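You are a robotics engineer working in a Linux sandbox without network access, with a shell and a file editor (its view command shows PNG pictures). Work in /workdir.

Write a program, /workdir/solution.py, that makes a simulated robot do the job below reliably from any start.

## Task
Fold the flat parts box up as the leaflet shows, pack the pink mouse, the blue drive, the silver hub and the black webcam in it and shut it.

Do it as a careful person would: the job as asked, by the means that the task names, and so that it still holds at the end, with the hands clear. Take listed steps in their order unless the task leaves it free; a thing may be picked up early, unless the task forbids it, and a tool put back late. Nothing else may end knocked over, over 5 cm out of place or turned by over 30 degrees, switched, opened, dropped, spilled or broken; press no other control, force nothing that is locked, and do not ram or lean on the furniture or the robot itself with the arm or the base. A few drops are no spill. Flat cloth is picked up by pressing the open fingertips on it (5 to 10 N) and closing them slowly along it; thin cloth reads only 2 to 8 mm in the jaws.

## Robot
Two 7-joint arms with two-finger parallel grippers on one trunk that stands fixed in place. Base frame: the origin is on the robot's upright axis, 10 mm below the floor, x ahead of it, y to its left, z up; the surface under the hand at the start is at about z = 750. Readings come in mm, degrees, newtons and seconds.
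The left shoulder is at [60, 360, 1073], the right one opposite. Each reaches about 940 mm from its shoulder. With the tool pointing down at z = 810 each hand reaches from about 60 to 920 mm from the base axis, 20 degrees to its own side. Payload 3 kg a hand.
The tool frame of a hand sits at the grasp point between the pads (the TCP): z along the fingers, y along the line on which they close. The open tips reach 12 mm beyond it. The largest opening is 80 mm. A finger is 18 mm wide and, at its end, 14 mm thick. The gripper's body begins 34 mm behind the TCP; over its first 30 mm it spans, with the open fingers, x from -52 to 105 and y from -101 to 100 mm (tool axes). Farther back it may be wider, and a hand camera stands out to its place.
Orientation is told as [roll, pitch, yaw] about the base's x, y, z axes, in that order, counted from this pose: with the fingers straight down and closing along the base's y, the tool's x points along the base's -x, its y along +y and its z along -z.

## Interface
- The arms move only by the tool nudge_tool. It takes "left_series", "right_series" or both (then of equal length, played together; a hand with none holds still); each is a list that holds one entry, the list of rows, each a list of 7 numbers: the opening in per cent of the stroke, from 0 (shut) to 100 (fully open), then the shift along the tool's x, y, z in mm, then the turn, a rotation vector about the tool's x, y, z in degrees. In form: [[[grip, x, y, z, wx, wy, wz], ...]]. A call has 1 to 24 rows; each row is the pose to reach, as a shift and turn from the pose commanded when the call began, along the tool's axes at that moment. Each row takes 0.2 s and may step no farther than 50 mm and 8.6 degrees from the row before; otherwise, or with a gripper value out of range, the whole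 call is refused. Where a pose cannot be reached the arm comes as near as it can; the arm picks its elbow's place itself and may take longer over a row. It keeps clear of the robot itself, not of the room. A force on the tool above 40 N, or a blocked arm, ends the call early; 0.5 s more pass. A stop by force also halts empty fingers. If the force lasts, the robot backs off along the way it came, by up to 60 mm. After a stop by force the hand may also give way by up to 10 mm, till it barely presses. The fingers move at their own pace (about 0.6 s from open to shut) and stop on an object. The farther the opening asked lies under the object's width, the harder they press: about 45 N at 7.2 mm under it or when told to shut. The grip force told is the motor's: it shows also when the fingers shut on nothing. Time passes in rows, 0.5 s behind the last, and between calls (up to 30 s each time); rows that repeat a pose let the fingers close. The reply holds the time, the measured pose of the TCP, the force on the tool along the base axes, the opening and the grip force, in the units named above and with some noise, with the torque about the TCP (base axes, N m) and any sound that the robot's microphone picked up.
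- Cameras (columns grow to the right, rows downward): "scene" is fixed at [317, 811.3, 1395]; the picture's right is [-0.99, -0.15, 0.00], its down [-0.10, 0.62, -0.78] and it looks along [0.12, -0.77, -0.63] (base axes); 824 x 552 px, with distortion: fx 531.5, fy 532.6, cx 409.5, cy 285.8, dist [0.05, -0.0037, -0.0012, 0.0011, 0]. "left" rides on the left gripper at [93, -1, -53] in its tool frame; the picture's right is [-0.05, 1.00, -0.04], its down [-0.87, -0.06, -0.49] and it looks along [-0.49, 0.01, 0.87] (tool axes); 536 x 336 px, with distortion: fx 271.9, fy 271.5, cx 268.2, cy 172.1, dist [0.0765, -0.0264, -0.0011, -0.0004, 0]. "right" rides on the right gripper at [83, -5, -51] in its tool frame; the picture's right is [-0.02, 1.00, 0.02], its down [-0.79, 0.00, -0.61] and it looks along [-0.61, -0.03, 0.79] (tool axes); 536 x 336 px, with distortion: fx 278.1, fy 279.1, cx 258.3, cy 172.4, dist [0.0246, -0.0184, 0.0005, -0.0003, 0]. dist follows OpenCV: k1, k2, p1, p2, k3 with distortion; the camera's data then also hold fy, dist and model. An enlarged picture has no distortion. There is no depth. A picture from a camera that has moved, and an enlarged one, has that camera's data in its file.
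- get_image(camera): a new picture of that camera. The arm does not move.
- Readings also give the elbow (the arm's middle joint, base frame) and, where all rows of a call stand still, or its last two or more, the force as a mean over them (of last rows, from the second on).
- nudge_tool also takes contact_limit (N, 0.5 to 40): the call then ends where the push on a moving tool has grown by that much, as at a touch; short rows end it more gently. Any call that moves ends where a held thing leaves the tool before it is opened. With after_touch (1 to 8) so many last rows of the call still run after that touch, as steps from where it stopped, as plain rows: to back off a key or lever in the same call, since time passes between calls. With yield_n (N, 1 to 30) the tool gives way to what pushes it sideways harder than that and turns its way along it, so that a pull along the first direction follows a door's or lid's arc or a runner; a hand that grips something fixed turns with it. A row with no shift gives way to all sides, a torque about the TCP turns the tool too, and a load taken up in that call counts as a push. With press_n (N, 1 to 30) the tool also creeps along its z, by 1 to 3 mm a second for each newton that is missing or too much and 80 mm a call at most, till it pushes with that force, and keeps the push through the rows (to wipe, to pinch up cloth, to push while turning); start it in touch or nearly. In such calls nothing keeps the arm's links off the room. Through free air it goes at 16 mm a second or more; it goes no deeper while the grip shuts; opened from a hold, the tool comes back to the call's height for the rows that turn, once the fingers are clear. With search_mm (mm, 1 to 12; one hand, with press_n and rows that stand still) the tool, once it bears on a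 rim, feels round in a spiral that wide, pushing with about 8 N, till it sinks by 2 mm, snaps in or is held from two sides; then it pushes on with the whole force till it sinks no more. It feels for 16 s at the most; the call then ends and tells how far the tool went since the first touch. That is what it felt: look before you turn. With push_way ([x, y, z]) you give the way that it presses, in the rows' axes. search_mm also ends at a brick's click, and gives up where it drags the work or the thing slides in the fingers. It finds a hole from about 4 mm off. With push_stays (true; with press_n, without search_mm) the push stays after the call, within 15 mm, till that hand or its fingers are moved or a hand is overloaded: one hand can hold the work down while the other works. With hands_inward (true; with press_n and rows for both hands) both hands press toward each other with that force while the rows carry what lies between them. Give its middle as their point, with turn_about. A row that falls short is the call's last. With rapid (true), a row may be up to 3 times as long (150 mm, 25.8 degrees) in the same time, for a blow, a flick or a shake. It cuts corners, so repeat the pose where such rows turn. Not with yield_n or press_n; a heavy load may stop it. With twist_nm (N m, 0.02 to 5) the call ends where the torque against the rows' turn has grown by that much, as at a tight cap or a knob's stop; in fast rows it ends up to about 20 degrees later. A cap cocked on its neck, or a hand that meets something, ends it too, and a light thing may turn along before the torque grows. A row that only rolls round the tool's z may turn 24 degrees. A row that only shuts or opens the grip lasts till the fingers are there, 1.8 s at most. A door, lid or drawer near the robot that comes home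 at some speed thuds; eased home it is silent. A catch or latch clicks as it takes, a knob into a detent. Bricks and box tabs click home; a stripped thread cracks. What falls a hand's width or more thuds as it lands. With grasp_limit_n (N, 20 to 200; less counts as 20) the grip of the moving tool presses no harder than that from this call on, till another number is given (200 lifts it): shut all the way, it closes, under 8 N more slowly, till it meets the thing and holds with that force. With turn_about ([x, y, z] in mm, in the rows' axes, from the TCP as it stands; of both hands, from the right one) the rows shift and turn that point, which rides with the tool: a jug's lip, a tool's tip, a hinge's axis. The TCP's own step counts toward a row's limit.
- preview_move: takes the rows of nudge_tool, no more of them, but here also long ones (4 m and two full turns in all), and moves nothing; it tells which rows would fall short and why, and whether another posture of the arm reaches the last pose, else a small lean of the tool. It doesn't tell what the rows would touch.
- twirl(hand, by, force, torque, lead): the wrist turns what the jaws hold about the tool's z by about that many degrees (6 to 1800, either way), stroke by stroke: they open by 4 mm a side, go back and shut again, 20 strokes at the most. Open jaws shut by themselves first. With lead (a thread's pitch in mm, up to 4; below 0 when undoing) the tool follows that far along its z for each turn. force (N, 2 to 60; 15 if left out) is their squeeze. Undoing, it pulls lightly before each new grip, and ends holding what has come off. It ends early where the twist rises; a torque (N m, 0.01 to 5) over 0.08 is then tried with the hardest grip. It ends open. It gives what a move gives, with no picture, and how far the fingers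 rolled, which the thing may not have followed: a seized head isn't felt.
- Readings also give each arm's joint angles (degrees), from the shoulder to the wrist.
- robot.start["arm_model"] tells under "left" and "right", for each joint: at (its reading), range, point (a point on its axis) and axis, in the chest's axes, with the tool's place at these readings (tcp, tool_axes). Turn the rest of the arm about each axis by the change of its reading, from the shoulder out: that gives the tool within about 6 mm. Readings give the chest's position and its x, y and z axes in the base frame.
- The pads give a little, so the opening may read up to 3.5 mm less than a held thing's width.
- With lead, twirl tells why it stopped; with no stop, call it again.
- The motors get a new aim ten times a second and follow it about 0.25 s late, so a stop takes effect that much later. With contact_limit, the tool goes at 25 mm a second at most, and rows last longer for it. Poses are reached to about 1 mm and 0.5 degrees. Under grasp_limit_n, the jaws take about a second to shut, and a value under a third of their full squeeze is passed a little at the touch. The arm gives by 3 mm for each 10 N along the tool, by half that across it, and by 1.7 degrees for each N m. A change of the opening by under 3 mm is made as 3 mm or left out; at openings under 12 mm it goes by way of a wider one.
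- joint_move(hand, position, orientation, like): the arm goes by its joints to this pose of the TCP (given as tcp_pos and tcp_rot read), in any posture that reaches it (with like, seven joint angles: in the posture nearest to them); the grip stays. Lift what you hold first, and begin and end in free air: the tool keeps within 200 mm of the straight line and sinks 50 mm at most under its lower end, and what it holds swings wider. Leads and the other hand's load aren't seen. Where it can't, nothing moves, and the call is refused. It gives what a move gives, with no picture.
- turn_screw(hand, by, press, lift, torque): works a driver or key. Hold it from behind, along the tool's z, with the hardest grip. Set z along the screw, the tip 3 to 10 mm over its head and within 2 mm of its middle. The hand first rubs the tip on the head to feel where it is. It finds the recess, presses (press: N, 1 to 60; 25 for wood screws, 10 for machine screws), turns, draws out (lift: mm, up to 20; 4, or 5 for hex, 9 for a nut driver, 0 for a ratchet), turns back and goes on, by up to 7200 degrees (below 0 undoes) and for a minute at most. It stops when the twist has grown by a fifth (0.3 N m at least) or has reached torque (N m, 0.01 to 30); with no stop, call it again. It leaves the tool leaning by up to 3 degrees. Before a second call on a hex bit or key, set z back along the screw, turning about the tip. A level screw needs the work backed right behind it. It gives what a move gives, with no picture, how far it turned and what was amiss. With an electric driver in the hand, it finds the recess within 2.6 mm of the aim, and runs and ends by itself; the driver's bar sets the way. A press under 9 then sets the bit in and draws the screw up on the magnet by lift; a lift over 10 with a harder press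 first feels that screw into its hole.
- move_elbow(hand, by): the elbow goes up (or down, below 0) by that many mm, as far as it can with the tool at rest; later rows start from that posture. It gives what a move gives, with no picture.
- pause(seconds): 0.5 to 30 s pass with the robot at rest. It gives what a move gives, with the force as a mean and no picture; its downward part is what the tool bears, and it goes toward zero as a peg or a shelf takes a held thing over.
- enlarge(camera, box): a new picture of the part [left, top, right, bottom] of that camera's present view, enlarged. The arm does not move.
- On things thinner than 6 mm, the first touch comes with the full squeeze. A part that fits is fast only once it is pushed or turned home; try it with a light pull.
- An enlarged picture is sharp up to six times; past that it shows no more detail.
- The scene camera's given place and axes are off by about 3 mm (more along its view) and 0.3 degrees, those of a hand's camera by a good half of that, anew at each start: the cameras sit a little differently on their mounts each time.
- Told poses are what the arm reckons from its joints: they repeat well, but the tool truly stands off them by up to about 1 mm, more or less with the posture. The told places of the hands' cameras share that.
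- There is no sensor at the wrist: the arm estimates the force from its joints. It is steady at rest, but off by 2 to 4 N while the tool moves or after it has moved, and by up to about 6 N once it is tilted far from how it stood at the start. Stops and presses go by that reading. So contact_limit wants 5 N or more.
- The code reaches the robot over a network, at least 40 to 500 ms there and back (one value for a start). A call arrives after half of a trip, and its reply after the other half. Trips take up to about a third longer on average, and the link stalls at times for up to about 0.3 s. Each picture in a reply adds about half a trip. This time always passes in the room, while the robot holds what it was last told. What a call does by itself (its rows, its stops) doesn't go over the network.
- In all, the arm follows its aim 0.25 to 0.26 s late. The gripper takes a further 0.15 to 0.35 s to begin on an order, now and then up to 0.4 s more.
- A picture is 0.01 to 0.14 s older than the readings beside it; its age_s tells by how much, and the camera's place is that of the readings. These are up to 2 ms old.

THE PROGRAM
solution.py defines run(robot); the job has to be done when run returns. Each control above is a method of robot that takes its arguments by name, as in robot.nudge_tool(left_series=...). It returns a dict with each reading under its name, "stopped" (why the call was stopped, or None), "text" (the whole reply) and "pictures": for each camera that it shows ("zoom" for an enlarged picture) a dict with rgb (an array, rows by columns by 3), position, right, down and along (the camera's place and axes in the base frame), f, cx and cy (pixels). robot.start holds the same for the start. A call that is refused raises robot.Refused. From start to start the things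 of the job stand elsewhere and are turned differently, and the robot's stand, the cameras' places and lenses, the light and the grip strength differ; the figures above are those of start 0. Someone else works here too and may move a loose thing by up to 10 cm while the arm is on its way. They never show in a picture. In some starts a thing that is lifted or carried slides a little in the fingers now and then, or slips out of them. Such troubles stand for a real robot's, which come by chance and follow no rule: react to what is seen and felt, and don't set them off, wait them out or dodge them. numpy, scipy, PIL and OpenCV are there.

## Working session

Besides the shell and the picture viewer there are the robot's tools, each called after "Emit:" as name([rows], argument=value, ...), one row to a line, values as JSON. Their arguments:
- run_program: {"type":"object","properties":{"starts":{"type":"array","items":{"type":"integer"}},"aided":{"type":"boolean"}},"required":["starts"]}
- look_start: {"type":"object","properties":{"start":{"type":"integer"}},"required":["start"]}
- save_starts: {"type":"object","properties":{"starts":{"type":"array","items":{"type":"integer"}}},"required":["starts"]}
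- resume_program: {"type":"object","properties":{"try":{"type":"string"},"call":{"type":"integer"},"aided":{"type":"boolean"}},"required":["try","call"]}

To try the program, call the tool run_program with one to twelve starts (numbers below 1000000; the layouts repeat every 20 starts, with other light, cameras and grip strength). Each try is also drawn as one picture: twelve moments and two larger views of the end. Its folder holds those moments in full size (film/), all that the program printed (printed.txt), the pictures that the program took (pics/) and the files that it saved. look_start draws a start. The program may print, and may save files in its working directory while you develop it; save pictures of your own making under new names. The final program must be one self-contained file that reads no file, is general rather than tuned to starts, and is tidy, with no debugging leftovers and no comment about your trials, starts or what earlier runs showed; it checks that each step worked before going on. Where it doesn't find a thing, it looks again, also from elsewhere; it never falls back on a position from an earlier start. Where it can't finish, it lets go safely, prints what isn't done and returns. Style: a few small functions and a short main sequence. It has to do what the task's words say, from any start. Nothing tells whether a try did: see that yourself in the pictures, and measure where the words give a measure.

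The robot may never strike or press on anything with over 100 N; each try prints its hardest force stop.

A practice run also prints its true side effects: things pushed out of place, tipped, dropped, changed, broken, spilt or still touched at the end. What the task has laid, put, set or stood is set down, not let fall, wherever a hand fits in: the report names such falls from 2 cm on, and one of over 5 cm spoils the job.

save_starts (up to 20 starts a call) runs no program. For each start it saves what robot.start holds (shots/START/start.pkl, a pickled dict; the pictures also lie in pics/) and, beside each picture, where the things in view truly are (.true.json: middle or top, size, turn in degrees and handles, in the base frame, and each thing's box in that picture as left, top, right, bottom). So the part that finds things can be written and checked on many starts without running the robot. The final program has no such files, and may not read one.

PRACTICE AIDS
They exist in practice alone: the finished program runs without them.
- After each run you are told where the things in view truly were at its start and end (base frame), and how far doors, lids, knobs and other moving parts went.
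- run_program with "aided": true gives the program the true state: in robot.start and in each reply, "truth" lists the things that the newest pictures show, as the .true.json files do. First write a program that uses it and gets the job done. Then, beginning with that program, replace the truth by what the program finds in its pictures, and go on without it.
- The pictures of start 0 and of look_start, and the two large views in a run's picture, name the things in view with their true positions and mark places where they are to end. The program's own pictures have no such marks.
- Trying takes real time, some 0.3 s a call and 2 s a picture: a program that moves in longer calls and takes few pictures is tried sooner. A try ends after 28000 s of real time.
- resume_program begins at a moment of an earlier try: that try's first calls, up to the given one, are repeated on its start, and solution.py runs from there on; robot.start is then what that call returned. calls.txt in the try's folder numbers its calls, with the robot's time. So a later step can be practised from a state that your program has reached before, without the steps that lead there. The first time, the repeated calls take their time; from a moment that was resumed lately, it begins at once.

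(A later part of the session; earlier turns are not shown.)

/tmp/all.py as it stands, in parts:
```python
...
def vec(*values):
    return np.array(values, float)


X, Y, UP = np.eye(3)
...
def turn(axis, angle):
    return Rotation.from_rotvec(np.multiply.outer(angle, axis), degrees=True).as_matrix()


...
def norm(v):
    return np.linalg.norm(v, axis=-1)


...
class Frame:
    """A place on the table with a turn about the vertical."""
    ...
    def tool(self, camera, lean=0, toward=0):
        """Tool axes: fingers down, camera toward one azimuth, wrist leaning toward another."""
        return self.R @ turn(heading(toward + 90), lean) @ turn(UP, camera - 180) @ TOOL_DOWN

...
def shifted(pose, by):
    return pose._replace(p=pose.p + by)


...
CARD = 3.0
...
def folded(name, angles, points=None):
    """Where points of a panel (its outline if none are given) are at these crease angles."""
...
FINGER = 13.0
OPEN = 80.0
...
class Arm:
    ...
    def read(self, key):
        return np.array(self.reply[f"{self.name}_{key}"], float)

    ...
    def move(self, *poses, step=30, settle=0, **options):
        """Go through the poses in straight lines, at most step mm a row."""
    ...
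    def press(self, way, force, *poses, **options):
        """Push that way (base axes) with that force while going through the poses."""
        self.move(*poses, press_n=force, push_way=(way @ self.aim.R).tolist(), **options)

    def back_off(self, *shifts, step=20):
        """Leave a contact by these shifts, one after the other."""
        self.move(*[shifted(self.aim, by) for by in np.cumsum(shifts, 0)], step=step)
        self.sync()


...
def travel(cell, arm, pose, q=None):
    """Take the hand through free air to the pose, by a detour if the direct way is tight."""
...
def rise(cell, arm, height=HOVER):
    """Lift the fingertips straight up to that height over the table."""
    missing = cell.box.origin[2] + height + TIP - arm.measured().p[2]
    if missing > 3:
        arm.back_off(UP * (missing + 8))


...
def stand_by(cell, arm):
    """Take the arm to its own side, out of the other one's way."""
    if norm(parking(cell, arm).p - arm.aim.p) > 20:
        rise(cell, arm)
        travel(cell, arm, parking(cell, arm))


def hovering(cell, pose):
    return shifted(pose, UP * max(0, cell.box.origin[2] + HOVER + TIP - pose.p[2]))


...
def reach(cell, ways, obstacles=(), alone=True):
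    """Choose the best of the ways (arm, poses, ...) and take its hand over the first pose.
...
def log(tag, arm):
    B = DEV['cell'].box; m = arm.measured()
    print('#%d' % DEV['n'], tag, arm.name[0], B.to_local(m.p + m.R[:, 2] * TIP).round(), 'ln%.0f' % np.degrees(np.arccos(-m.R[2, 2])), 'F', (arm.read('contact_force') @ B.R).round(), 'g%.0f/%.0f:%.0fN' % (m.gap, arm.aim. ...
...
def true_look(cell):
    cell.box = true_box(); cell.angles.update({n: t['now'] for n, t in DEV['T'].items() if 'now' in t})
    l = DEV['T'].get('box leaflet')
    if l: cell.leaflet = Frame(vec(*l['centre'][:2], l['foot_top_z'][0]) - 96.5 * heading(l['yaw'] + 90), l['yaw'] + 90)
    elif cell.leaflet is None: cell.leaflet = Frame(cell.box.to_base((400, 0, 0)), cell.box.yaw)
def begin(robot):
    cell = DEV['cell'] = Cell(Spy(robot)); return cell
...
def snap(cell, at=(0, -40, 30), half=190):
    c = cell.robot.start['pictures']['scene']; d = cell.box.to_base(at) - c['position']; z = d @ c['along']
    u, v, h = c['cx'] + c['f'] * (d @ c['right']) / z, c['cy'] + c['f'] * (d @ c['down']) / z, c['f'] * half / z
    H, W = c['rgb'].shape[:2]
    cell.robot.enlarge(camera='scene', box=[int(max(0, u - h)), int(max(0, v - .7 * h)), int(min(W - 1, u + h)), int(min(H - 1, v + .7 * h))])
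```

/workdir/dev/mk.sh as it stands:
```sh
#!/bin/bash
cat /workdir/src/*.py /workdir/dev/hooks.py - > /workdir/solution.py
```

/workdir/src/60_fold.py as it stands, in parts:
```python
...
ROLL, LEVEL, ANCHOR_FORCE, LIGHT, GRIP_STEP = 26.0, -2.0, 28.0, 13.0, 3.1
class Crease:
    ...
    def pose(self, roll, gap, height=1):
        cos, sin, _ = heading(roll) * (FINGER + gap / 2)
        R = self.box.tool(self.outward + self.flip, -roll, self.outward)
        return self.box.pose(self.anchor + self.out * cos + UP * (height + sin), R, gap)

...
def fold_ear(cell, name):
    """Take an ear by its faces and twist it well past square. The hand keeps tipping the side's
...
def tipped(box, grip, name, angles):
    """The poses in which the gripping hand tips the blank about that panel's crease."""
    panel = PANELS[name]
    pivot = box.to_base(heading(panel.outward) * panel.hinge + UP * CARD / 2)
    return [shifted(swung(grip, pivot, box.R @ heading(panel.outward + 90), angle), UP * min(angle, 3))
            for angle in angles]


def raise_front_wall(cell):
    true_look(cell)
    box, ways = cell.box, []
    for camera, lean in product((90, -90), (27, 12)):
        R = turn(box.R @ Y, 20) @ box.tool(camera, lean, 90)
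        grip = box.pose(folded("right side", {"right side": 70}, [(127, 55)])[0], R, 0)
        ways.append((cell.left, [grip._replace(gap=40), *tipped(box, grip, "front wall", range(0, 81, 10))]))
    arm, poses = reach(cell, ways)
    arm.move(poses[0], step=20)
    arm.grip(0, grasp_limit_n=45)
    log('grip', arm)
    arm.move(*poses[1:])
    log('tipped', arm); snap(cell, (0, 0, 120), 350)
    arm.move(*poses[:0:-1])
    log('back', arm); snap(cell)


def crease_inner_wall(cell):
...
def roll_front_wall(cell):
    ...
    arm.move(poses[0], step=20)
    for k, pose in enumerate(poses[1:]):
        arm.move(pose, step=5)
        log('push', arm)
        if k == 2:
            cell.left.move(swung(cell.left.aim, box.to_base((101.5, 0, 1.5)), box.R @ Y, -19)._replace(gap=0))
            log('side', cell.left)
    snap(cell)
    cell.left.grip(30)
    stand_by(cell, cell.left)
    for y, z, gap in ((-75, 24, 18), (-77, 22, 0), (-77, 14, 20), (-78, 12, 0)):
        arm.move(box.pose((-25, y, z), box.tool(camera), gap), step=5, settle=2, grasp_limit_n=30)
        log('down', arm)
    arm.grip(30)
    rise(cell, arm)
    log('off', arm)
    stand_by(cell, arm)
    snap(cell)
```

Emit:
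resume_program(try="065_start5", call=189, aided=true)

```text
start 5: the program ran to its end; ended at 346 s after 23 calls; force stops 1, the hardest at 46 N; side effects: sp box inner is still touched; picture: runs/066_start5/film.png
truly, at the start (base frame, mm): flat parts box middle [512.0, 245.0, 739.0], turned -13.0 degrees; pink mouse middle [396.0, -223.0, 754.0], turned 66.0 degrees; flat parts box inside top [512.0, 247.0, 741.0], turned -13.0 degrees; blue drive middle [602.0, -51.0, 746.0], turned 83.0 degrees; silver hub middle [564.0, -283.0, 747.0], turned -108.0 degrees; black webcam middle [495.0, -42.0, 750.0], turned -64.0 degrees; flat parts box front wall middle [489.0, 143.0, 739.0], turned to -0.0 degrees (shut 90.0, open 0.0); flat parts box wall top middle [484.0, 118.0, 739.0], turned to -0.0 degrees (shut 90.0, open 0.0); flat parts box left side middle [391.0, 272.0, 739.0], turned to -0.0 degrees (shut 90.0, open 0.0); flat parts box left front ear middle [368.0, 168.0, 739.0], turned to -0.0 degrees (shut 90.0, open 0.0); flat parts box inner wall middle [478.0, 93.0, 739.0], turned to 0.0 degrees (shut 90.0, open 0.0); flat parts box back wall middle [535.0, 347.0, 739.0], turned to -0.0 degrees (shut 90.0, open 0.0); flat parts box right side middle [633.0, 218.0, 739.0], turned to 0.0 degrees (shut 90.0, open 0.0); flat parts box right front ear middle [610.0, 114.0, 739.0], turned to -0.0 degrees (shut 90.0, open 0.0); flat parts box left back ear middle [414.0, 373.0, 739.0], turned to 0.0 degrees (shut 90.0, open 0.0); flat parts box right back ear middle [656.0, 319.0, 739.0], turned to 0.0 degrees (shut 90.0, open 0.0)
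truly, at the end (base frame, mm): flat parts box middle [514.0, 256.0, 739.0], turned -13.0 degrees; flat parts box inside top [515.0, 258.0, 741.0], turned -13.0 degrees; blue drive middle [602.0, -51.0, 746.0], turned 83.0 degrees; silver hub middle [564.0, -283.0, 747.0], turned -108.0 degrees; flat parts box inner wall middle [500.0, 193.0, 793.0], turned to 85.0 degrees (shut 90.0, open 0.0); flat parts box wall top middle [494.0, 171.0, 788.0], turned to 7.1 degrees (shut 90.0, open 0.0); flat parts box front wall middle [495.0, 174.0, 762.0], turned to 83.0 degrees (shut 90.0, open 0.0); flat parts box left front ear middle [420.0, 199.0, 768.0], turned to 92.8 degrees (shut 90.0, open 0.0); flat parts box right front ear middle [573.0, 161.0, 768.0], turned to 88.6 degrees (shut 90.0, open 0.0); flat parts box left side middle [411.0, 281.0, 761.0], turned to 76.6 degrees (shut 90.0, open 0.0); flat parts box right side middle [618.0, 232.0, 761.0], turned to 77.1 degrees (shut 90.0, open 0.0); flat parts box left back ear middle [453.0, 358.0, 767.0], turned to 74.4 degrees (shut 90.0, open 0.0); flat parts box back wall middle [538.0, 357.0, 739.0], turned to -0.0 degrees (shut 90.0, open 0.0); flat parts box right back ear middle [615.0, 320.0, 767.0], turned to 73.0 degrees (shut 90.0, open 0.0); flat parts box left lid wing middle [451.0, 483.0, 739.0], turned to 0.1 degrees (shut 90.0, open 0.0); flat parts box lid middle [561.0, 454.0, 739.0], turned to 0.0 degrees (shut 90.0, open 0.0)
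truly, parts that move: flat parts box front wall turns from 90 (shut) to 0 (open) degrees: -0 at the start, -0 to 90.1 on the way, 83 at the end; flat parts box wall top turns from 90 (shut) to 0 (open) degrees: -0 at the start, -0 to 13.7 on the way, 7.1 at the end; flat parts box left side turns from 90 (shut) to 0 (open) degrees: -0 at the start, -0 to 78.7 on the way, 76.6 at the end; flat parts box left front ear turns from 90 (shut) to 0 (open) degrees: -0 at the start, -0 to 110.3 on the way, 92.8 at the end; flat parts box inner wall turns from 90 (shut) to 0 (open) degrees: 0 at the start, 0 to 98.3 on the way, 85 at the end; flat parts box back wall turns from 90 (shut) to 0 (open) degrees: -0 at the start, -1.6 to 1.3 on the way, -0 at the end; flat parts box right side turns from 90 (shut) to 0 (open) degrees: 0 at the start, 0 to 88.5 on the way, 77.1 at the end; flat parts box right front ear turns from 90 (shut) to 0 (open) degrees: -0 at the start, -0 to 89.6 on the way, 88.6 at the end
reach [20. 20.] 0.0
#8 push r [ -25. -155.   71.] ln0 F [-0. -2. -1.] g40/40:0N box 513,254,-13 fw=40 iw=51 lbe=74 lfe=74 ls=68 rbe=73 rfe=73 rs=70 
#9 push r [ -25. -115.   78.] ln0 F [ 1. -4. -0.] g40/40:0N box 513,255,-13 fw=62 iw=63 lfe=77 rfe=78 wt=4 
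#10 push r [-25. -92.  71.] ln0 F [-0. -4.  1.] g40/40:0N box 513,255,-13 fw=76 iw=71 lfe=85 rfe=84 wt=6 
#11 side l [102.  58.  28.] ln27 F [0. 2. 1.] g3/0:39N box 513,256,-13 lfe=84 rfe=88 rs=88 
#12 push r [-25. -80.  66.] ln1 F [ 0. -0.  9.] g40/40:0N box 513,256,-13 fw=84 lfe=98 
#13 push r [-25. -75.  62.] ln2 F [ 0.  4. 14.] g40/40:2N box 513,256,-13 fw=88 iw=73 lfe=105 ls=70 
#14 push r [-25. -75.  59.] ln2 F [ 1.  7. 18.] g41/40:3N box 513,255,-13 fw=90 iw=75 lfe=108 
#15 push r [-25. -70.  57.] ln2 F [-0.  9. 26.] g31/30:5N box 513,254,-13 iw=78 lfe=110 ls=73 
#16 push r [-25. -68.  56.] ln3 F [-1.  9. 29.] g22/20:6N box 513,254,-13 fw=87 iw=83 lfe=108 
   #22 stopped in row 3 (right hand): 46 N 
the right arm: stopped in row 3 (right hand): the force on the tool passed its limit at 46 N (the readings are from after the stop); the commanded pose is now the measured one
```

```bash
cd /workdir
dev/mk.sh <<'E'
def run(robot):
    cell = begin(robot)
    true_look(cell); box = cell.box; L, R = cell.arms
    stand_by(cell, L)
    hold = box.pose((-40, -150, 3), box.tool(-90), 80)
    travel(cell, R, hovering(cell, hold)); R.move(shifted(hold, UP * 5), step=20); R.move(shifted(hold, UP * -2), step=3)
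    R.press(-UP, 20, settle=9, push_stays=True)
    def at(a, r=141):
        p = folded('right side', {'right side': a}, [(r, 30, 0)])[0]
        return box.pose(p + (8, 0, 0), box.tool(180), 60)
    travel(cell, L, hovering(cell, at(45)))
    L.move(at(45))
    try:
      for force, wait in ((10, 0), (22, 0), (34, 0), (34, 0), (34, 30), (34, 90)):
        L.move(*[at(a) for a in range(50, 141, 10)], step=8); log('140', L)
        way = box.R @ vec(-.4, 0, -1); way /= norm(way)
        L.press(way, force, settle=14, push_stays=True); log('press %d' % force, L)
        for k in range(wait // 30): L.reply = cell.robot.pause(seconds=30); log('wait', L)
        L.back_off(-way * 25); L.move(*[at(a) for a in range(110, 49, -10)], step=10); log('  rest', L)
    except Trouble as e: print(e); snap(cell)
E
```

```text
(no output)
```

Emit:
resume_program(try="057_start5", call=111, aided=true)

```text
start 5: the program crashed; ended at 207 s after 23 calls; force stops 0; side effects: sp box inner is still touched; sp box right side is still touched; picture: runs/067_start5/film.png
truly, at the start (base frame, mm): flat parts box middle [512.0, 245.0, 739.0], turned -13.0 degrees; pink mouse middle [396.0, -223.0, 754.0], turned 66.0 degrees; flat parts box inside top [512.0, 247.0, 741.0], turned -13.0 degrees; blue drive middle [602.0, -51.0, 746.0], turned 83.0 degrees; silver hub middle [564.0, -283.0, 747.0], turned -108.0 degrees; black webcam middle [495.0, -42.0, 750.0], turned -64.0 degrees; flat parts box front wall middle [489.0, 143.0, 739.0], turned to -0.0 degrees (shut 90.0, open 0.0); flat parts box wall top middle [484.0, 118.0, 739.0], turned to -0.0 degrees (shut 90.0, open 0.0); flat parts box left side middle [391.0, 272.0, 739.0], turned to -0.0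 degrees (shut 90.0, open 0.0); flat parts box left front ear middle [368.0, 168.0, 739.0], turned to -0.0 degrees (shut 90.0, open 0.0); flat parts box inner wall middle [478.0, 93.0, 739.0], turned to 0.0 degrees (shut 90.0, open 0.0); flat parts box back wall middle [535.0, 347.0, 739.0], turned to -0.0 degrees (shut 90.0, open 0.0); flat parts box right side middle [633.0, 218.0, 739.0], turned to 0.0 degrees (shut 90.0, open 0.0); flat parts box right front ear middle [610.0, 114.0, 739.0], turned to -0.0 degrees (shut 90.0, open 0.0); flat parts box left back ear middle [414.0, 373.0, 739.0], turned to 0.0 degrees (shut 90.0, open 0.0); flat parts box right back ear middle [656.0, 319.0, 739.0], turned to 0.0 degrees (shut 90.0, open 0.0)
truly, at the end (base frame, mm): flat parts box middle [506.0, 257.0, 739.0], turned -14.0 degrees; flat parts box inside top [506.0, 258.0, 741.0], turned -14.0 degrees; blue drive middle [602.0, -51.0, 746.0], turned 83.0 degrees; silver hub middle [564.0, -283.0, 747.0], turned -108.0 degrees; flat parts box right side middle [593.0, 236.0, 758.0], turned to 122.4 degrees (shut 90.0, open 0.0); flat parts box inner wall middle [469.0, 105.0, 739.0], turned to 0.2 degrees (shut 90.0, open 0.0); flat parts box wall top middle [475.0, 130.0, 739.0], turned to -0.2 degrees (shut 90.0, open 0.0); flat parts box front wall middle [482.0, 155.0, 739.0], turned to -0.0 degrees (shut 90.0, open 0.0); flat parts box left front ear middle [375.0, 178.0, 761.0], turned to -1.3 degrees (shut 90.0, open 0.0); flat parts box right back ear middle [617.0, 336.0, 758.0], turned to -0.5 degrees (shut 90.0, open 0.0); flat parts box back wall middle [530.0, 358.0, 739.0], turned to 0.0 degrees (shut 90.0, open 0.0); flat parts box left side middle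 [401.0, 282.0, 761.0], turned to 72.2 degrees (shut 90.0, open 0.0); flat parts box right lid wing middle [665.0, 430.0, 739.0], turned to 0.0 degrees (shut 90.0, open 0.0); flat parts box lid middle [554.0, 454.0, 739.0], turned to -0.0 degrees (shut 90.0, open 0.0); flat parts box left back ear middle [424.0, 383.0, 760.0], turned to -1.3 degrees (shut 90.0, open 0.0); flat parts box left lid wing middle [443.0, 484.0, 739.0], turned to 0.0 degrees (shut 90.0, open 0.0)
truly, parts that move: flat parts box front wall turns from 90 (shut) to 0 (open) degrees: -0 at the start, -0 to -0 on the way, -0 at the end; flat parts box wall top turns from 90 (shut) to 0 (open) degrees: -0 at the start, -0.2 to -0 on the way, -0.2 at the end; flat parts box left side turns from 90 (shut) to 0 (open) degrees: -0 at the start, -0 to 72.3 on the way, 72.2 at the end; flat parts box left front ear turns from 90 (shut) to 0 (open) degrees: -0 at the start, -1.3 to -0 on the way, -1.3 at the end; flat parts box inner wall turns from 90 (shut) to 0 (open) degrees: 0 at the start, 0 to 0.2 on the way, 0.2 at the end; flat parts box back wall turns from 90 (shut) to 0 (open) degrees: -0 at the start, -0 to -0 on the way, 0 at the end; flat parts box right side turns from 90 (shut) to 0 (open) degrees: 0 at the start, 0 to 140.1 on the way, 122.4 at the end; flat parts box right front ear turns from 90 (shut) to 0 (open) degrees: -0 at the start, -8.1 to -0 on the way, -0.6 at the end
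#14 140 l [81. 31. 31.] ln0 F [4. 2. 4.] g62/60:0N box 505,256,-13 ls=72 rs=136 
#15 press 10 l [79. 31. 28.] ln0 F [ 1.  3. 10.] g62/60:0N box 505,256,-13 rbe=-8 rfe=-8 rs=140 
#17   rest l [137.  29.  31.] ln0 F [-2.  1.  2.] g62/60:0N box 505,256,-13 rbe=-0 rfe=-1 rs=41 
#18 140 l [80. 29. 40.] ln0 F [-12.  -2.  29.] g62/60:0N box 505,256,-13 rs=120 
#19 press 22 l [79. 28. 39.] ln0 F [-13.  -3.  28.] g62/60:0N box 506,257,-14 rs=122 
#21   rest l [136.  30.  33.] ln0 F [-1.  1.  2.] g62/60:0N box 506,257,-14 rs=43 
#22 140 l [79. 29. 39.] ln0 F [-12.  -0.  26.] g62/60:0N box 506,257,-14 rs=122 
Traceback (most recent call last):
  File "solution.py", line 732, in run
    L.press(way, force, settle=14, push_stays=True); log('press %d' % force, L)
    ~~~~~~~^^^^^^^^^^^^^^^^^^^^^^^^^^^^^^^^^^^^^^^^
  File "solution.py", line 292, in press
    self.move(*poses, press_n=force, push_way=(way @ self.aim.R).tolist(), **options)
    ~~~~~~~~~^^^^^^^^^^^^^^^^^^^^^^^^^^^^^^^^^^^^^^^^^^^^^^^^^^^^^^^^^^^^^^^^^^^^^^^^
  File "solution.py", line 272, in move
    self.reply = self.robot.nudge_tool(**{f"{self.name}_series": [np.array(rows).tolist()]},
                 ~~~~~~~~~~~~~~~~~~~~~^^^^^^^^^^^^^^^^^^^^^^^^^^^^^^^^^^^^^^^^^^^^^^^^^^^^^^
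  File "solution.py", line 686, in call
    return s.note(getattr(s.r, k)(**kw))
                  ~~~~~~~~~~~~~~~^^^^^^
Refused: 34 is not a number from 1 to 30
```

```bash
cd /workdir; dev/mk.sh <<'E'
def run(robot):
    cell = begin(robot)
    true_look(cell); box = cell.box; L, R = cell.arms
    stand_by(cell, L)
    hold = box.pose((-40, -150, 3), box.tool(-90), 80)
    travel(cell, R, hovering(cell, hold)); R.move(shifted(hold, UP * 5), step=20); R.move(shifted(hold, UP * -2), step=3)
    R.press(-UP, 20, settle=9, push_stays=True)
    def at(a, r=143):
        p = folded('right side', {'right side': a}, [(r, 30, 0)])[0]
        return box.pose(p + (8, 0, 0), box.tool(180), 60)
    travel(cell, L, hovering(cell, at(45)))
    L.move(at(45))
    try:
      for force, wait in ((10, 0), (20, 0), (30, 0), (30, 0), (30, 30), (30, 90)):
        L.move(*[at(a) for a in range(50, 141, 10)], step=8); log('140', L)
        way = box.R @ vec(-.4, 0, -1); way /= norm(way)
        L.press(way, force, settle=14, push_stays=True); log('press %d' % force, L)
        for k in range(wait // 30): L.reply = cell.robot.pause(seconds=30); log('wait', L)
        L.back_off(-way * 20, -way * 35); L.move(shifted(at(45), UP * 40), at(45), step=20); log('  rest', L)
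    except Trouble as e: print(e); snap(cell)
E
```

```text
(no output)
```

Emit:
resume_program(try="057_start5", call=111, aided=true)

```text
start 5: the program ran to its end; ended at 365 s after 41 calls; force stops 0; side effects: sp box inner is still touched; picture: runs/068_start5/film.png
truly, at the start (base frame, mm): flat parts box middle [512.0, 245.0, 739.0], turned -13.0 degrees; pink mouse middle [396.0, -223.0, 754.0], turned 66.0 degrees; flat parts box inside top [512.0, 247.0, 741.0], turned -13.0 degrees; blue drive middle [602.0, -51.0, 746.0], turned 83.0 degrees; silver hub middle [564.0, -283.0, 747.0], turned -108.0 degrees; black webcam middle [495.0, -42.0, 750.0], turned -64.0 degrees; flat parts box front wall middle [489.0, 143.0, 739.0], turned to -0.0 degrees (shut 90.0, open 0.0); flat parts box wall top middle [484.0, 118.0, 739.0], turned to -0.0 degrees (shut 90.0, open 0.0); flat parts box left side middle [391.0, 272.0, 739.0], turned to -0.0 degrees (shut 90.0, open 0.0); flat parts box left front ear middle [368.0, 168.0, 739.0], turned to -0.0 degrees (shut 90.0, open 0.0); flat parts box inner wall middle [478.0, 93.0, 739.0], turned to 0.0 degrees (shut 90.0, open 0.0); flat parts box back wall middle [535.0, 347.0, 739.0], turned to -0.0 degrees (shut 90.0, open 0.0); flat parts box right side middle [633.0, 218.0, 739.0], turned to 0.0 degrees (shut 90.0, open 0.0); flat parts box right front ear middle [610.0, 114.0, 739.0], turned to -0.0 degrees (shut 90.0, open 0.0); flat parts box left back ear middle [414.0, 373.0, 739.0], turned to 0.0 degrees (shut 90.0, open 0.0); flat parts box right back ear middle [656.0, 319.0, 739.0], turned to 0.0 degrees (shut 90.0, open 0.0)
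truly, at the end (base frame, mm): flat parts box middle [505.0, 257.0, 739.0], turned -13.0 degrees; flat parts box inside top [506.0, 258.0, 741.0], turned -13.0 degrees; silver hub middle [564.0, -283.0, 747.0], turned -108.0 degrees; flat parts box inner wall middle [469.0, 105.0, 739.0], turned to 0.2 degrees (shut 90.0, open 0.0); flat parts box wall top middle [475.0, 130.0, 739.0], turned to -0.2 degrees (shut 90.0, open 0.0); flat parts box right side middle [601.0, 234.0, 762.0], turned to 97.7 degrees (shut 90.0, open 0.0); flat parts box front wall middle [481.0, 155.0, 739.0], turned to -0.0 degrees (shut 90.0, open 0.0); flat parts box right back ear middle [641.0, 323.0, 764.0], turned to -45.3 degrees (shut 90.0, open 0.0); flat parts box left front ear middle [375.0, 178.0, 761.0], turned to -1.2 degrees (shut 90.0, open 0.0); flat parts box left side middle [400.0, 282.0, 761.0], turned to 72.2 degrees (shut 90.0, open 0.0); flat parts box back wall middle [529.0, 358.0, 739.0], turned to 0.0 degrees (shut 90.0, open 0.0); flat parts box right lid wing middle [664.0, 431.0, 739.0], turned to 0.0 degrees (shut 90.0, open 0.0); flat parts box lid middle [552.0, 455.0, 739.0], turned to -0.0 degrees (shut 90.0, open 0.0); flat parts box left back ear middle [423.0, 383.0, 760.0], turned to -1.2 degrees (shut 90.0, open 0.0); flat parts box lid flap middle [574.0, 547.0, 739.0], turned to -0.0 degrees (shut 90.0, open 0.0); flat parts box left lid wing middle [442.0, 484.0, 739.0], turned to 0.0 degrees (shut 90.0, open 0.0)
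truly, parts that move: flat parts box front wall turns from 90 (shut) to 0 (open) degrees: -0 at the start, -0 to -0 on the way, -0 at the end; flat parts box wall top turns from 90 (shut) to 0 (open) degrees: -0 at the start, -0.2 to -0 on the way, -0.2 at the end; flat parts box left side turns from 90 (shut) to 0 (open) degrees: -0 at the start, -0 to 72.3 on the way, 72.2 at the end; flat parts box left front ear turns from 90 (shut) to 0 (open) degrees: -0 at the start, -1.3 to -0 on the way, -1.2 at the end; flat parts box inner wall turns from 90 (shut) to 0 (open) degrees: 0 at the start, 0 to 0.2 on the way, 0.2 at the end; flat parts box back wall turns from 90 (shut) to 0 (open) degrees: -0 at the start, -0 to -0 on the way, 0 at the end; flat parts box right side turns from 90 (shut) to 0 (open) degrees: 0 at the start, 0 to 163 on the way, 97.7 at the end; flat parts box right front ear turns from 90 (shut) to 0 (open) degrees: -0 at the start, -78.8 to -0 on the way, -45.2 at the end
#14 140 l [80. 30. 32.] ln0 F [4. 1. 5.] g62/60:0N box 505,256,-13 ls=72 rs=136 
#15 press 10 l [78. 30. 29.] ln0 F [-0. -1. 10.] g62/60:0N box 505,256,-13 rbe=-9 rfe=-9 rs=140 
#17   rest l [140.  30.  30.] ln0 F [-2.  1.  1.] g62/60:0N box 505,256,-13 rbe=-0 rfe=-1 rs=79 
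#18 140 l [80. 30. 31.] ln0 F [4. 2. 3.] g62/60:0N box 505,256,-13 rs=136 
#19 press 20 l [75. 30. 26.] ln0 F [-1.  2. 20.] g62/60:0N box 505,256,-13 rbe=-21 rfe=-20 rs=146 
#21   rest l [141.  30.  29.] ln0 F [-1.  0.  1.] g62/60:0N box 505,256,-13 rbe=-7 rfe=-6 rs=84 
#22 140 l [80. 30. 30.] ln0 F [3. 1. 3.] g61/60:0N box 505,256,-13 rs=138 
#23 press 30 l [74. 30. 22.] ln0 F [-0.  2. 30.] g62/60:0N box 505,256,-13 rbe=-32 rfe=-32 rs=150 
#25   rest l [140.  30.  30.] ln0 F [0. 1. 3.] g62/60:0N box 505,256,-13 rbe=-14 rfe=-13 rs=87 
#26 140 l [79. 31. 30.] ln0 F [2. 0. 2.] g62/60:0N box 505,256,-13 rs=139 
#27 press 30 l [74. 30. 21.] ln0 F [-0.  0. 29.] g62/60:0N box 505,256,-13 rbe=-39 rfe=-39 rs=152 
#29   rest l [140.  29.  29.] ln0 F [ 1. -0.  1.] g62/60:0N box 505,256,-13 rbe=-18 rfe=-18 rs=89 
#30 140 l [79. 30. 30.] ln0 F [ 1. -1.  3.] g62/60:0N box 505,256,-13 rs=139 
#31 press 30 l [73. 30. 20.] ln1 F [-1.  1. 30.] g62/60:0N box 505,256,-13 rbe=-47 rfe=-46 rs=154 
#32 wait l [71. 30. 14.] ln1 F [-1.  1. 31.] g62/60:0N box 505,257,-13 rbe=-79 rfe=-79 rs=163 
#34   rest l [141.  30.  29.] ln0 F [-1.  0.  1.] g62/60:0N box 505,257,-13 rbe=-45 rfe=-45 rs=98 
#35 140 l [80. 30. 29.] ln0 F [2. 1. 2.] g61/60:0N box 505,257,-13 rs=139 
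#36 press 30 l [72. 30. 14.] ln0 F [ 3.  1. 32.] g62/60:0N box 505,257,-13 rbe=-79 rfe=-79 rs=163 
#37 wait l [72. 30. 14.] ln0 F [ 4.  2. 30.] g62/60:0N box 505,257,-13  
#38 wait l [72. 30. 14.] ln0 F [ 3.  2. 32.] g62/60:0N box 505,257,-13  
#39 wait l [72. 30. 14.] ln0 F [ 2.  1. 35.] g62/60:0N box 505,257,-13  
#41   rest l [141.  30.  30.] ln0 F [-0. -1.  1.] g62/60:0N box 505,257,-13 rbe=-45 rfe=-45 rs=98
```

```bash
cd /workdir
cat runs/057_start5/printed.txt | cut -c1-150 | head -40
```

```text
--- right side left
#14 lifted -0 h0 l [107.  -0.  17.] ln19 F [-0.  1. 29.] g70/65:17N box 515,244,-13 rs=38
#17  off l [108.  -0.  24.] ln20 F [-0.  2. -0.] g80/80:0N box 512,245,-13 rs=15
#30 lifted -9 h8 l [97.  0. 20.] ln27 F [ 5.  3. 24.] g55/52:6N box 507,247,-13 rs=62
#33  off l [104.   0.  30.] ln26 F [-2.  1. -1.] g80/80:0N box 501,248,-13 rs=29
#46 lifted -11 h15 l [91.  0. 18.] ln27 F [ 3.  3. 23.] g48/46:5N box 496,250,-14 rs=81
#51 bent l [76.  0. 21.] ln27 F [-1.  2. 15.] g22/21:2N box 496,250,-14 rs=115
#53  off l [53. -0. 57.] ln26 F [-0.  1. -1.] g80/80:0N box 451,267,-19 rs=61
--- left side right
#72 lifted -8 h8 r [-96.   3.  17.] ln25 F [-4. -7. 26.] g50/52:0N box 449,270,-19 
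#75  off r [-106.   -0.   28.] ln26 F [ 0. -1. -2.] g80/80:0N box 455,267,-19 
#88 lifted -0 h8 r [-98.   3.  21.] ln25 F [-4. -5. 24.] g60/58:7N box 456,269,-19 TILT5 ls=64
#91  off r [-105.    0.   28.] ln26 F [ 1. -0. -1.] g80/80:0N box 459,265,-19 ls=31
#102 lifted -3 h15 r [-89.   3.  17.] ln25 F [-3. -5. 22.] g52/52:0N box 460,266,-19 ls=86
#108 bent r [-76.   3.  13.] ln26 F [-5.  1. 15.] g22/21:4N box 461,266,-19 ls=135
#110  off r [-54.  -0.  48.] ln26 F [-1. -1. -1.] g80/80:0N box 505,255,-14 ls=72
left front ear no hand finds room
left back ear no hand finds room
right front ear no hand finds room
right back ear no hand finds room
```

```bash
cd /workdir; python - <<'E'
s=open('src/60_fold.py').read()
i=s.index('def raise_front_wall')
s=s[:i]+'''def side_grip(box, y, angle, camera, lean=0):
    """The pose that holds the right side by its faces at that crease angle."""
    R = turn(box.R @ Y, 90 - angle) @ box.tool(camera, lean, 90)
    return box.pose(folded("right side", {"right side": angle}, [(128, y)])[0], R, 0)


def fold_left_side(cell, goal):
    true_look(cell)
    box, ways = cell.box, []
    for camera, lean in product((90, -90), (10, 0)):
        grip, there = side_grip(box, 60, 72, camera, lean), side_grip(goal, 60, 72, camera, lean)
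        ways.append((cell.left, [grip._replace(gap=40), shifted(grip, UP * 4), shifted(there, UP * 4), *tipped(goal, there, "left side", range(0, 71, 10))]))
    arm, poses = reach(cell, ways)
    arm.move(poses[0], step=20)
    arm.grip(0, grasp_limit_n=45)
    log('grip', arm)
    arm.move(*poses[1:4], step=12)
    log('placed', arm)
    arm.move(*poses[4:])
    log('tipped', arm); snap(cell, (0, 0, 120), 350)
    arm.move(*poses[:2:-1])
    log('back', arm)
    true_look(cell); box = cell.box

    def sweeping(camera, angle):
        edge = folded("left side", {"left side": angle}, [(-143, -50, 0)])[0]
        return box.pose(edge - (8, 0, 0), box.tool(camera), 40)

    ways = [(cell.right, [sweeping(camera, angle) for angle in range(10, 141, 10)]) for camera in (180,)]
    arm, poses = reach(cell, ways, alone=False)
    arm.move(poses[0], step=20)
    for k in range(0, 14, 3):
        arm.move(*poses[k:k + 3], step=8); log('sweep', arm)
    way = box.R @ vec(0.37, 0, -0.93)
    arm.press(way, 22, settle=14); log('press', arm)
    arm.back_off(-way * 20, -way * 35)
    log('off', arm)
    cell.left.grip(30)
    rise(cell, cell.left)


'''+s[i:]
s=s.replace('''        R = turn(box.R @ Y, 20) @ box.tool(camera, lean, 90)
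        grip = box.pose(folded("right side", {"right side": 70}, [(127, 55)])[0], R, 0)
''','''        grip = side_grip(box, 55, 70, camera, lean)
''')
s=s.replace('''    cell.left.grip(30)
    stand_by(cell, cell.left)
    for y, z, gap''','''    for y, z, gap''')
open('src/60_fold.py','w').write(s)
E
dev/mk.sh <<'E'
def run(robot):
    cell = begin(robot)
    true_look(cell)
    try:
        fold_left_side(cell, Frame((555, 245, 737.5), -14))
        for n in ('left back ear', 'left front ear', 'right front ear', 'right back ear'):
            true_look(cell); fold_ear(cell, n)
        raise_front_wall(cell)
        crease_inner_wall(cell)
        roll_front_wall(cell)
    except Trouble as e: print(e); snap(cell)
E
```

```text
(no output)
```

Emit:
resume_program(try="057_start5", call=54, aided=true)

```text
start 5: the program ran to its end; ended at 105 s after 14 calls; force stops 1, the hardest at 40 N; side effects: sp box right side is still touched; picture: runs/069_start5/film.png
truly, at the start (base frame, mm): flat parts box middle [512.0, 245.0, 739.0], turned -13.0 degrees; pink mouse middle [396.0, -223.0, 754.0], turned 66.0 degrees; flat parts box inside top [512.0, 247.0, 741.0], turned -13.0 degrees; blue drive middle [602.0, -51.0, 746.0], turned 83.0 degrees; silver hub middle [564.0, -283.0, 747.0], turned -108.0 degrees; black webcam middle [495.0, -42.0, 750.0], turned -64.0 degrees; flat parts box front wall middle [489.0, 143.0, 739.0], turned to -0.0 degrees (shut 90.0, open 0.0); flat parts box wall top middle [484.0, 118.0, 739.0], turned to -0.0 degrees (shut 90.0, open 0.0); flat parts box left side middle [391.0, 272.0, 739.0], turned to -0.0 degrees (shut 90.0, open 0.0); flat parts box left front ear middle [368.0, 168.0,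 739.0], turned to -0.0 degrees (shut 90.0, open 0.0); flat parts box inner wall middle [478.0, 93.0, 739.0], turned to 0.0 degrees (shut 90.0, open 0.0); flat parts box back wall middle [535.0, 347.0, 739.0], turned to -0.0 degrees (shut 90.0, open 0.0); flat parts box right side middle [633.0, 218.0, 739.0], turned to 0.0 degrees (shut 90.0, open 0.0); flat parts box right front ear middle [610.0, 114.0, 739.0], turned to -0.0 degrees (shut 90.0, open 0.0); flat parts box left back ear middle [414.0, 373.0, 739.0], turned to 0.0 degrees (shut 90.0, open 0.0); flat parts box right back ear middle [656.0, 319.0, 739.0], turned to 0.0 degrees (shut 90.0, open 0.0)
truly, at the end (base frame, mm): flat parts box middle [554.0, 245.0, 739.0], turned -14.0 degrees; pink mouse middle [396.0, -223.0, 754.0], turned 66.0 degrees; flat parts box inside top [554.0, 246.0, 741.0], turned -14.0 degrees; blue drive middle [602.0, -51.0, 746.0], turned 83.0 degrees; silver hub middle [564.0, -283.0, 747.0], turned -108.0 degrees; black webcam middle [495.0, -42.0, 750.0], turned -64.0 degrees; flat parts box right back ear middle [684.0, 319.0, 761.0], turned to 0.0 degrees (shut 90.0, open 0.0); flat parts box right side middle [659.0, 219.0, 761.0], turned to 72.0 degrees (shut 90.0, open 0.0); flat parts box back wall middle [579.0, 346.0, 739.0], turned to 0.1 degrees (shut 90.0, open 0.0); flat parts box right lid wing middle [714.0, 417.0, 739.0], turned to 0.1 degrees (shut 90.0, open 0.0); flat parts box right front ear middle [633.0, 115.0, 761.0], turned to -0.0 degrees (shut 90.0, open 0.0); flat parts box lid middle [603.0, 442.0, 739.0], turned to -0.0 degrees (shut 90.0, open 0.0); flat parts box front wall middle [528.0, 144.0, 740.0], turned to 0.0 degrees (shut 90.0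, open 0.0); flat parts box wall top middle [522.0, 119.0, 740.0], turned to 0.0 degrees (shut 90.0, open 0.0); flat parts box left back ear middle [458.0, 375.0, 740.0], turned to 0.5 degrees (shut 90.0, open 0.0); flat parts box inner wall middle [516.0, 94.0, 740.0], turned to 0.0 degrees (shut 90.0, open 0.0)
truly, parts that move: flat parts box front wall turns from 90 (shut) to 0 (open) degrees: -0 at the start, -0 to -0 on the way, 0 at the end; flat parts box wall top turns from 90 (shut) to 0 (open) degrees: -0 at the start, -0 to -0 on the way, 0 at the end; flat parts box left side turns from 90 (shut) to 0 (open) degrees: -0 at the start, -0 to 0.4 on the way, 0.4 at the end; flat parts box left front ear turns from 90 (shut) to 0 (open) degrees: -0 at the start, -0 to -0 on the way, -0 at the end; flat parts box inner wall turns from 90 (shut) to 0 (open) degrees: 0 at the start, 0 to 0 on the way, 0 at the end; flat parts box back wall turns from 90 (shut) to 0 (open) degrees: -0 at the start, -1.2 to 0.2 on the way, 0.1 at the end; flat parts box right side turns from 90 (shut) to 0 (open) degrees: 0 at the start, 0 to 115.3 on the way, 72 at the end; flat parts box right front ear turns from 90 (shut) to 0 (open) degrees: -0 at the start, -0 to -0 on the way, -0 at the end
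reach [ -9. -inf  20. -inf] 0.0
#9 grip l [110.  60.  28.] ln21 F [-2.  0.  6.] g2/0:39N box 450,268,-19 rs=71 
#10 placed l [210.  83.  29.] ln21 F [-3. -0.  5.] g2/0:39N box 555,246,-14  
#11 tipped l [ 48.  69. 214.] ln53 F [5. 2. 5.] g2/0:39N box 468,268,-14 TILT53 rs=91 
   #13 stopped in row 15 (left hand): 40 N 
the left arm: stopped in row 15 (left hand): the force on the tool passed its limit at 40 N (the readings are from after the stop); the commanded pose is now the measured one
```

```bash
cd /workdir
python - <<'E'
s=open('src/60_fold.py').read()
i=s.index('def fold_left_side'); j=s.index('def raise_front_wall')
s=s[:i]+'''def fold_left_side(cell, goal):
    true_look(cell)
    box, ways = cell.box, []
    for camera, lean in product((90, -90), (0,)):
        grip, there = side_grip(box, -20, 72, camera, lean), side_grip(goal, -20, 72, camera, lean)
        ways.append((cell.left, [grip._replace(gap=40), shifted(grip, UP * 4), shifted(there, UP * 4), there, *tipped(goal, there, "back wall", (10,))]))
    holder, held = reach(cell, ways)
    holder.move(held[0], step=20)
    holder.grip(0, grasp_limit_n=45)
    holder.move(*held[1:4], step=12)
    log('placed', holder)
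    true_look(cell); box = cell.box
    holder.move(held[4])
    log('tipped', holder)

    def sweeping(camera, angle):
        edge = folded("left side", {"left side": angle}, [(-143, -40, 0)])[0]
        return box.pose(edge - (9, 0, 9 * np.clip((110 - angle) / 40, 0, 1)), box.tool(camera), 20)

    ways = [(cell.right, [box.pose((-165, -40, 14), box.tool(camera), 20)] + [sweeping(camera, angle) for angle in range(40, 141, 10)]) for camera in (180,)]
    arm, poses = reach(cell, ways, alone=False)
    arm.move(poses[0], step=20)
    for k in range(8):
        arm.move(shifted(arm.aim, box.R @ X * (2 if k else 7)), settle=1); log('feel', arm)
        if arm.read('contact_force') @ box.R @ X < -4: break
    holder.move(held[3], step=8); log('flat', arm)
    for k in range(1, 12, 2):
        arm.move(*poses[k:k + 2], step=4); log('sweep', arm)
    way = box.R @ vec(0.37, 0, -0.93)
    arm.press(way, 22, settle=14); log('press', arm)
    arm.back_off(-way * 20, -way * 35)
    log('off', arm)
    cell.left.grip(30)
    rise(cell, cell.left)


'''+s[j:]
open('src/60_fold.py','w').write(s)
E
dev/mk.sh <<'E'
def run(robot):
    cell = begin(robot)
    true_look(cell)
    try:
        fold_left_side(cell, Frame((555, 245, 737.5), -14))
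        for n in ('left back ear', 'left front ear', 'right front ear', 'right back ear'):
            true_look(cell); fold_ear(cell, n)
        raise_front_wall(cell)
        crease_inner_wall(cell)
        roll_front_wall(cell)
    except Trouble as e: print(e); snap(cell)
E
```

```text
(no output)
```

Emit:
resume_program(try="057_start5", call=54, aided=true)

```text
start 5: the program ran to its end; ended at 121 s after 27 calls; force stops 1, the hardest at 40 N; side effects: sp box right side is still touched; sp box left side is still touched; picture: runs/070_start5/film.png
truly, at the start (base frame, mm): flat parts box middle [512.0, 245.0, 739.0], turned -13.0 degrees; pink mouse middle [396.0, -223.0, 754.0], turned 66.0 degrees; flat parts box inside top [512.0, 247.0, 741.0], turned -13.0 degrees; blue drive middle [602.0, -51.0, 746.0], turned 83.0 degrees; silver hub middle [564.0, -283.0, 747.0], turned -108.0 degrees; black webcam middle [495.0, -42.0, 750.0], turned -64.0 degrees; flat parts box front wall middle [489.0, 143.0, 739.0], turned to -0.0 degrees (shut 90.0, open 0.0); flat parts box wall top middle [484.0, 118.0, 739.0], turned to -0.0 degrees (shut 90.0, open 0.0); flat parts box left side middle [391.0, 272.0, 739.0], turned to -0.0 degrees (shut 90.0, open 0.0); flat parts box left front ear middle [368.0, 168.0, 739.0], turned to -0.0 degrees (shut 90.0, open 0.0); flat parts box inner wall middle [478.0, 93.0, 739.0], turned to 0.0 degrees (shut 90.0, open 0.0); flat parts box back wall middle [535.0, 347.0, 739.0], turned to -0.0 degrees (shut 90.0, open 0.0); flat parts box right side middle [633.0, 218.0, 739.0], turned to 0.0 degrees (shut 90.0, open 0.0); flat parts box right front ear middle [610.0, 114.0, 739.0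], turned to -0.0 degrees (shut 90.0, open 0.0); flat parts box left back ear middle [414.0, 373.0, 739.0], turned to 0.0 degrees (shut 90.0, open 0.0); flat parts box right back ear middle [656.0, 319.0, 739.0], turned to 0.0 degrees (shut 90.0, open 0.0)
truly, at the end (base frame, mm): flat parts box middle [586.0, 239.0, 742.0], turned -14.0 degrees; flat parts box inside top [587.0, 241.0, 743.0], turned -14.0 degrees; blue drive middle [602.0, -51.0, 746.0], turned 83.0 degrees; black webcam middle [495.0, -42.0, 750.0], turned -64.0 degrees; flat parts box right side middle [679.0, 215.0, 761.0], turned to 105.0 degrees (shut 90.0, open 0.0); flat parts box left side middle [477.0, 267.0, 764.0], turned to 60.0 degrees (shut 90.0, open 0.0); flat parts box left front ear middle [451.0, 164.0, 764.0], turned to 0.0 degrees (shut 90.0, open 0.0); flat parts box right front ear middle [653.0, 112.0, 761.0], turned to -1.3 degrees (shut 90.0, open 0.0); flat parts box right back ear middle [706.0, 316.0, 761.0], turned to -1.3 degrees (shut 90.0, open 0.0); flat parts box front wall middle [560.0, 138.0, 742.0], turned to 0.6 degrees (shut 90.0, open 0.0); flat parts box left back ear middle [504.0, 368.0, 764.0], turned to 1.2 degrees (shut 90.0, open 0.0); flat parts box wall top middle [553.0, 113.0, 742.0], turned to -0.0 degrees (shut 90.0, open 0.0); flat parts box back wall middle [612.0, 340.0, 742.0], turned to 0.0 degrees (shut 90.0, open 0.0); flat parts box inner wall middle [547.0, 89.0, 743.0], turned to -0.0 degrees (shut 90.0, open 0.0); flat parts box right lid wing middle [748.0, 410.0, 739.0], turned to 1.4 degrees (shut 90.0, open 0.0); flat parts box lid middle [637.0, 436.0, 742.0], turned to -0.0 degrees (shut 90.0, open 0.0)
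truly, parts that move: flat parts box front wall turns from 90 (shut) to 0 (open) degrees: -0 at the start, -0 to 0.9 on the way, 0.6 at the end; flat parts box wall top turns from 90 (shut) to 0 (open) degrees: -0 at the start, -0 to -0 on the way, -0 at the end; flat parts box left side turns from 90 (shut) to 0 (open) degrees: -0 at the start, -0 to 60.6 on the way, 60 at the end; flat parts box left front ear turns from 90 (shut) to 0 (open) degrees: -0 at the start, -0 to -0 on the way, 0 at the end; flat parts box inner wall turns from 90 (shut) to 0 (open) degrees: 0 at the start, 0 to 0 on the way, -0 at the end; flat parts box back wall turns from 90 (shut) to 0 (open) degrees: -0 at the start, -0 to 3 on the way, 0 at the end; flat parts box right side turns from 90 (shut) to 0 (open) degrees: 0 at the start, 0 to 130.3 on the way, 105 at the end; flat parts box right front ear turns from 90 (shut) to 0 (open) degrees: -0 at the start, -1.3 to -0 on the way, -1.3 at the end
reach [20. 20.] 0.0
#10 placed l [217.   3.  29.] ln18 F [-4. -2.  7.] g2/0:39N box 554,245,-14 rs=71 
#11 tipped l [111. -13.  48.] ln20 F [ 0. -1.  2.] g2/0:38N box 555,247,-14 TILT9 bw=3 l=6 
reach [20.] 0.0
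#16 feel r [-158.  -40.   14.] ln0 F [ 1. -0.  0.] g20/20:0N box 555,247,-14 TILT8 lbe=3 
#17 feel r [-156.  -40.   14.] ln0 F [ 1. -1. -0.] g20/20:0N box 555,247,-14 TILT8  
#18 feel r [-154.  -40.   14.] ln0 F [-0. -1. -0.] g20/20:0N box 555,247,-14 TILT8  
#19 feel r [-153.  -40.   14.] ln0 F [-2. -1.  1.] g20/20:0N box 556,247,-14 TILT8  
#20 feel r [-153.  -40.   14.] ln0 F [-4. -2.  1.] g20/20:0N box 557,247,-14 TILT8 rs=73 
#21 flat r [-153.  -40.   14.] ln0 F [-4. -2.  1.] g20/20:0N box 557,245,-15 TILT5 bw=1 lbe=1 rs=78 
#22 sweep r [-146.  -39.   23.] ln0 F [-12.  -3.   3.] g20/20:0N box 563,245,-15 TILT7 rs=82 
#23 sweep r [-138.  -39.   31.] ln0 F [-22.  -2.   4.] g20/20:0N box 569,243,-14 TILT9 rs=89 
#24 sweep r [-126.  -38.   39.] ln1 F [-24.  -5.   4.] g20/20:0N box 581,241,-14 TILT11 rs=107 
#25 sweep r [-112.  -39.   41.] ln1 F [-24.  -3.   5.] g20/20:1N box 594,238,-14 TILT11 rbe=-2 rs=130 
   #26 stopped in row 4 (left hand): 40 N 
the right arm: stopped in row 4 (left hand): the force on the tool passed its limit at 40 N (the readings are from after the stop); the commanded pose is now the measured one
```

```bash
cd /workdir
python - <<'E'
s=open('src/60_fold.py').read()
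i=s.index('def fold_left_side'); j=s.index('def raise_front_wall')
s=s[:i]+'''def fold_left_side(cell):
    true_look(cell)
    box = cell.box
    inward = box.R @ X
    ways = [(cell.left, [box.pose((52, 20, CARD + 1), box.tool(camera, 15, 0), OPEN)]) for camera in (0, 20)]
    holder, (hold,) = reach(cell, ways)
    holder.move(shifted(hold, UP * 5), step=20)
    holder.move(shifted(hold, UP * -2), step=3)
    holder.press(-UP, 20, settle=9, push_stays=True)

    def sweeping(camera, angle):
        late = np.clip((angle - 60) / 50, 0, 1)
        gap, R = 14 + 60 * late, box.tool(camera, 22 * late - 1, 180)
        edge = folded("left side", {"left side": angle}, [(-146, -20, 0)])[0]
        return box.pose(edge, R, gap + 2 * FINGER, 0)._replace(gap=gap)

    ways = [(cell.right, [shifted(sweeping(camera, 0), 3 * UP - 6 * inward)] + [sweeping(camera, angle) for angle in range(0, 61, 4)]) for camera in (90, -90)]
    arm, poses = reach(cell, ways, alone=False)
    arm.move(poses[0], step=20)
    arm.move(shifted(poses[0], -4.5 * UP), step=2); log('touch', arm)
    arm.move(shifted(poses[0], -3.2 * UP), step=2); log('ease', arm)
    arm.move(shifted(arm.aim, 6.5 * inward), step=2); log('edge', arm)
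    arm.press(inward, 13, settle=7, push_stays=True); log('press', arm)
    for k in range(2, 17, 4):
        arm.press(inward, 13 if k < 9 else 7, *poses[k:k + 4], push_stays=True, step=1.7); log('sweep', arm)
    holder.reply = arm.reply; log('holder', holder)


'''+s[j:]
open('src/60_fold.py','w').write(s)
E
dev/mk.sh <<'E'
def run(robot):
    cell = begin(robot)
    true_look(cell)
    try:
        fold_left_side(cell)
    except Trouble as e: print(e)
E
```

```text
(no output)
```

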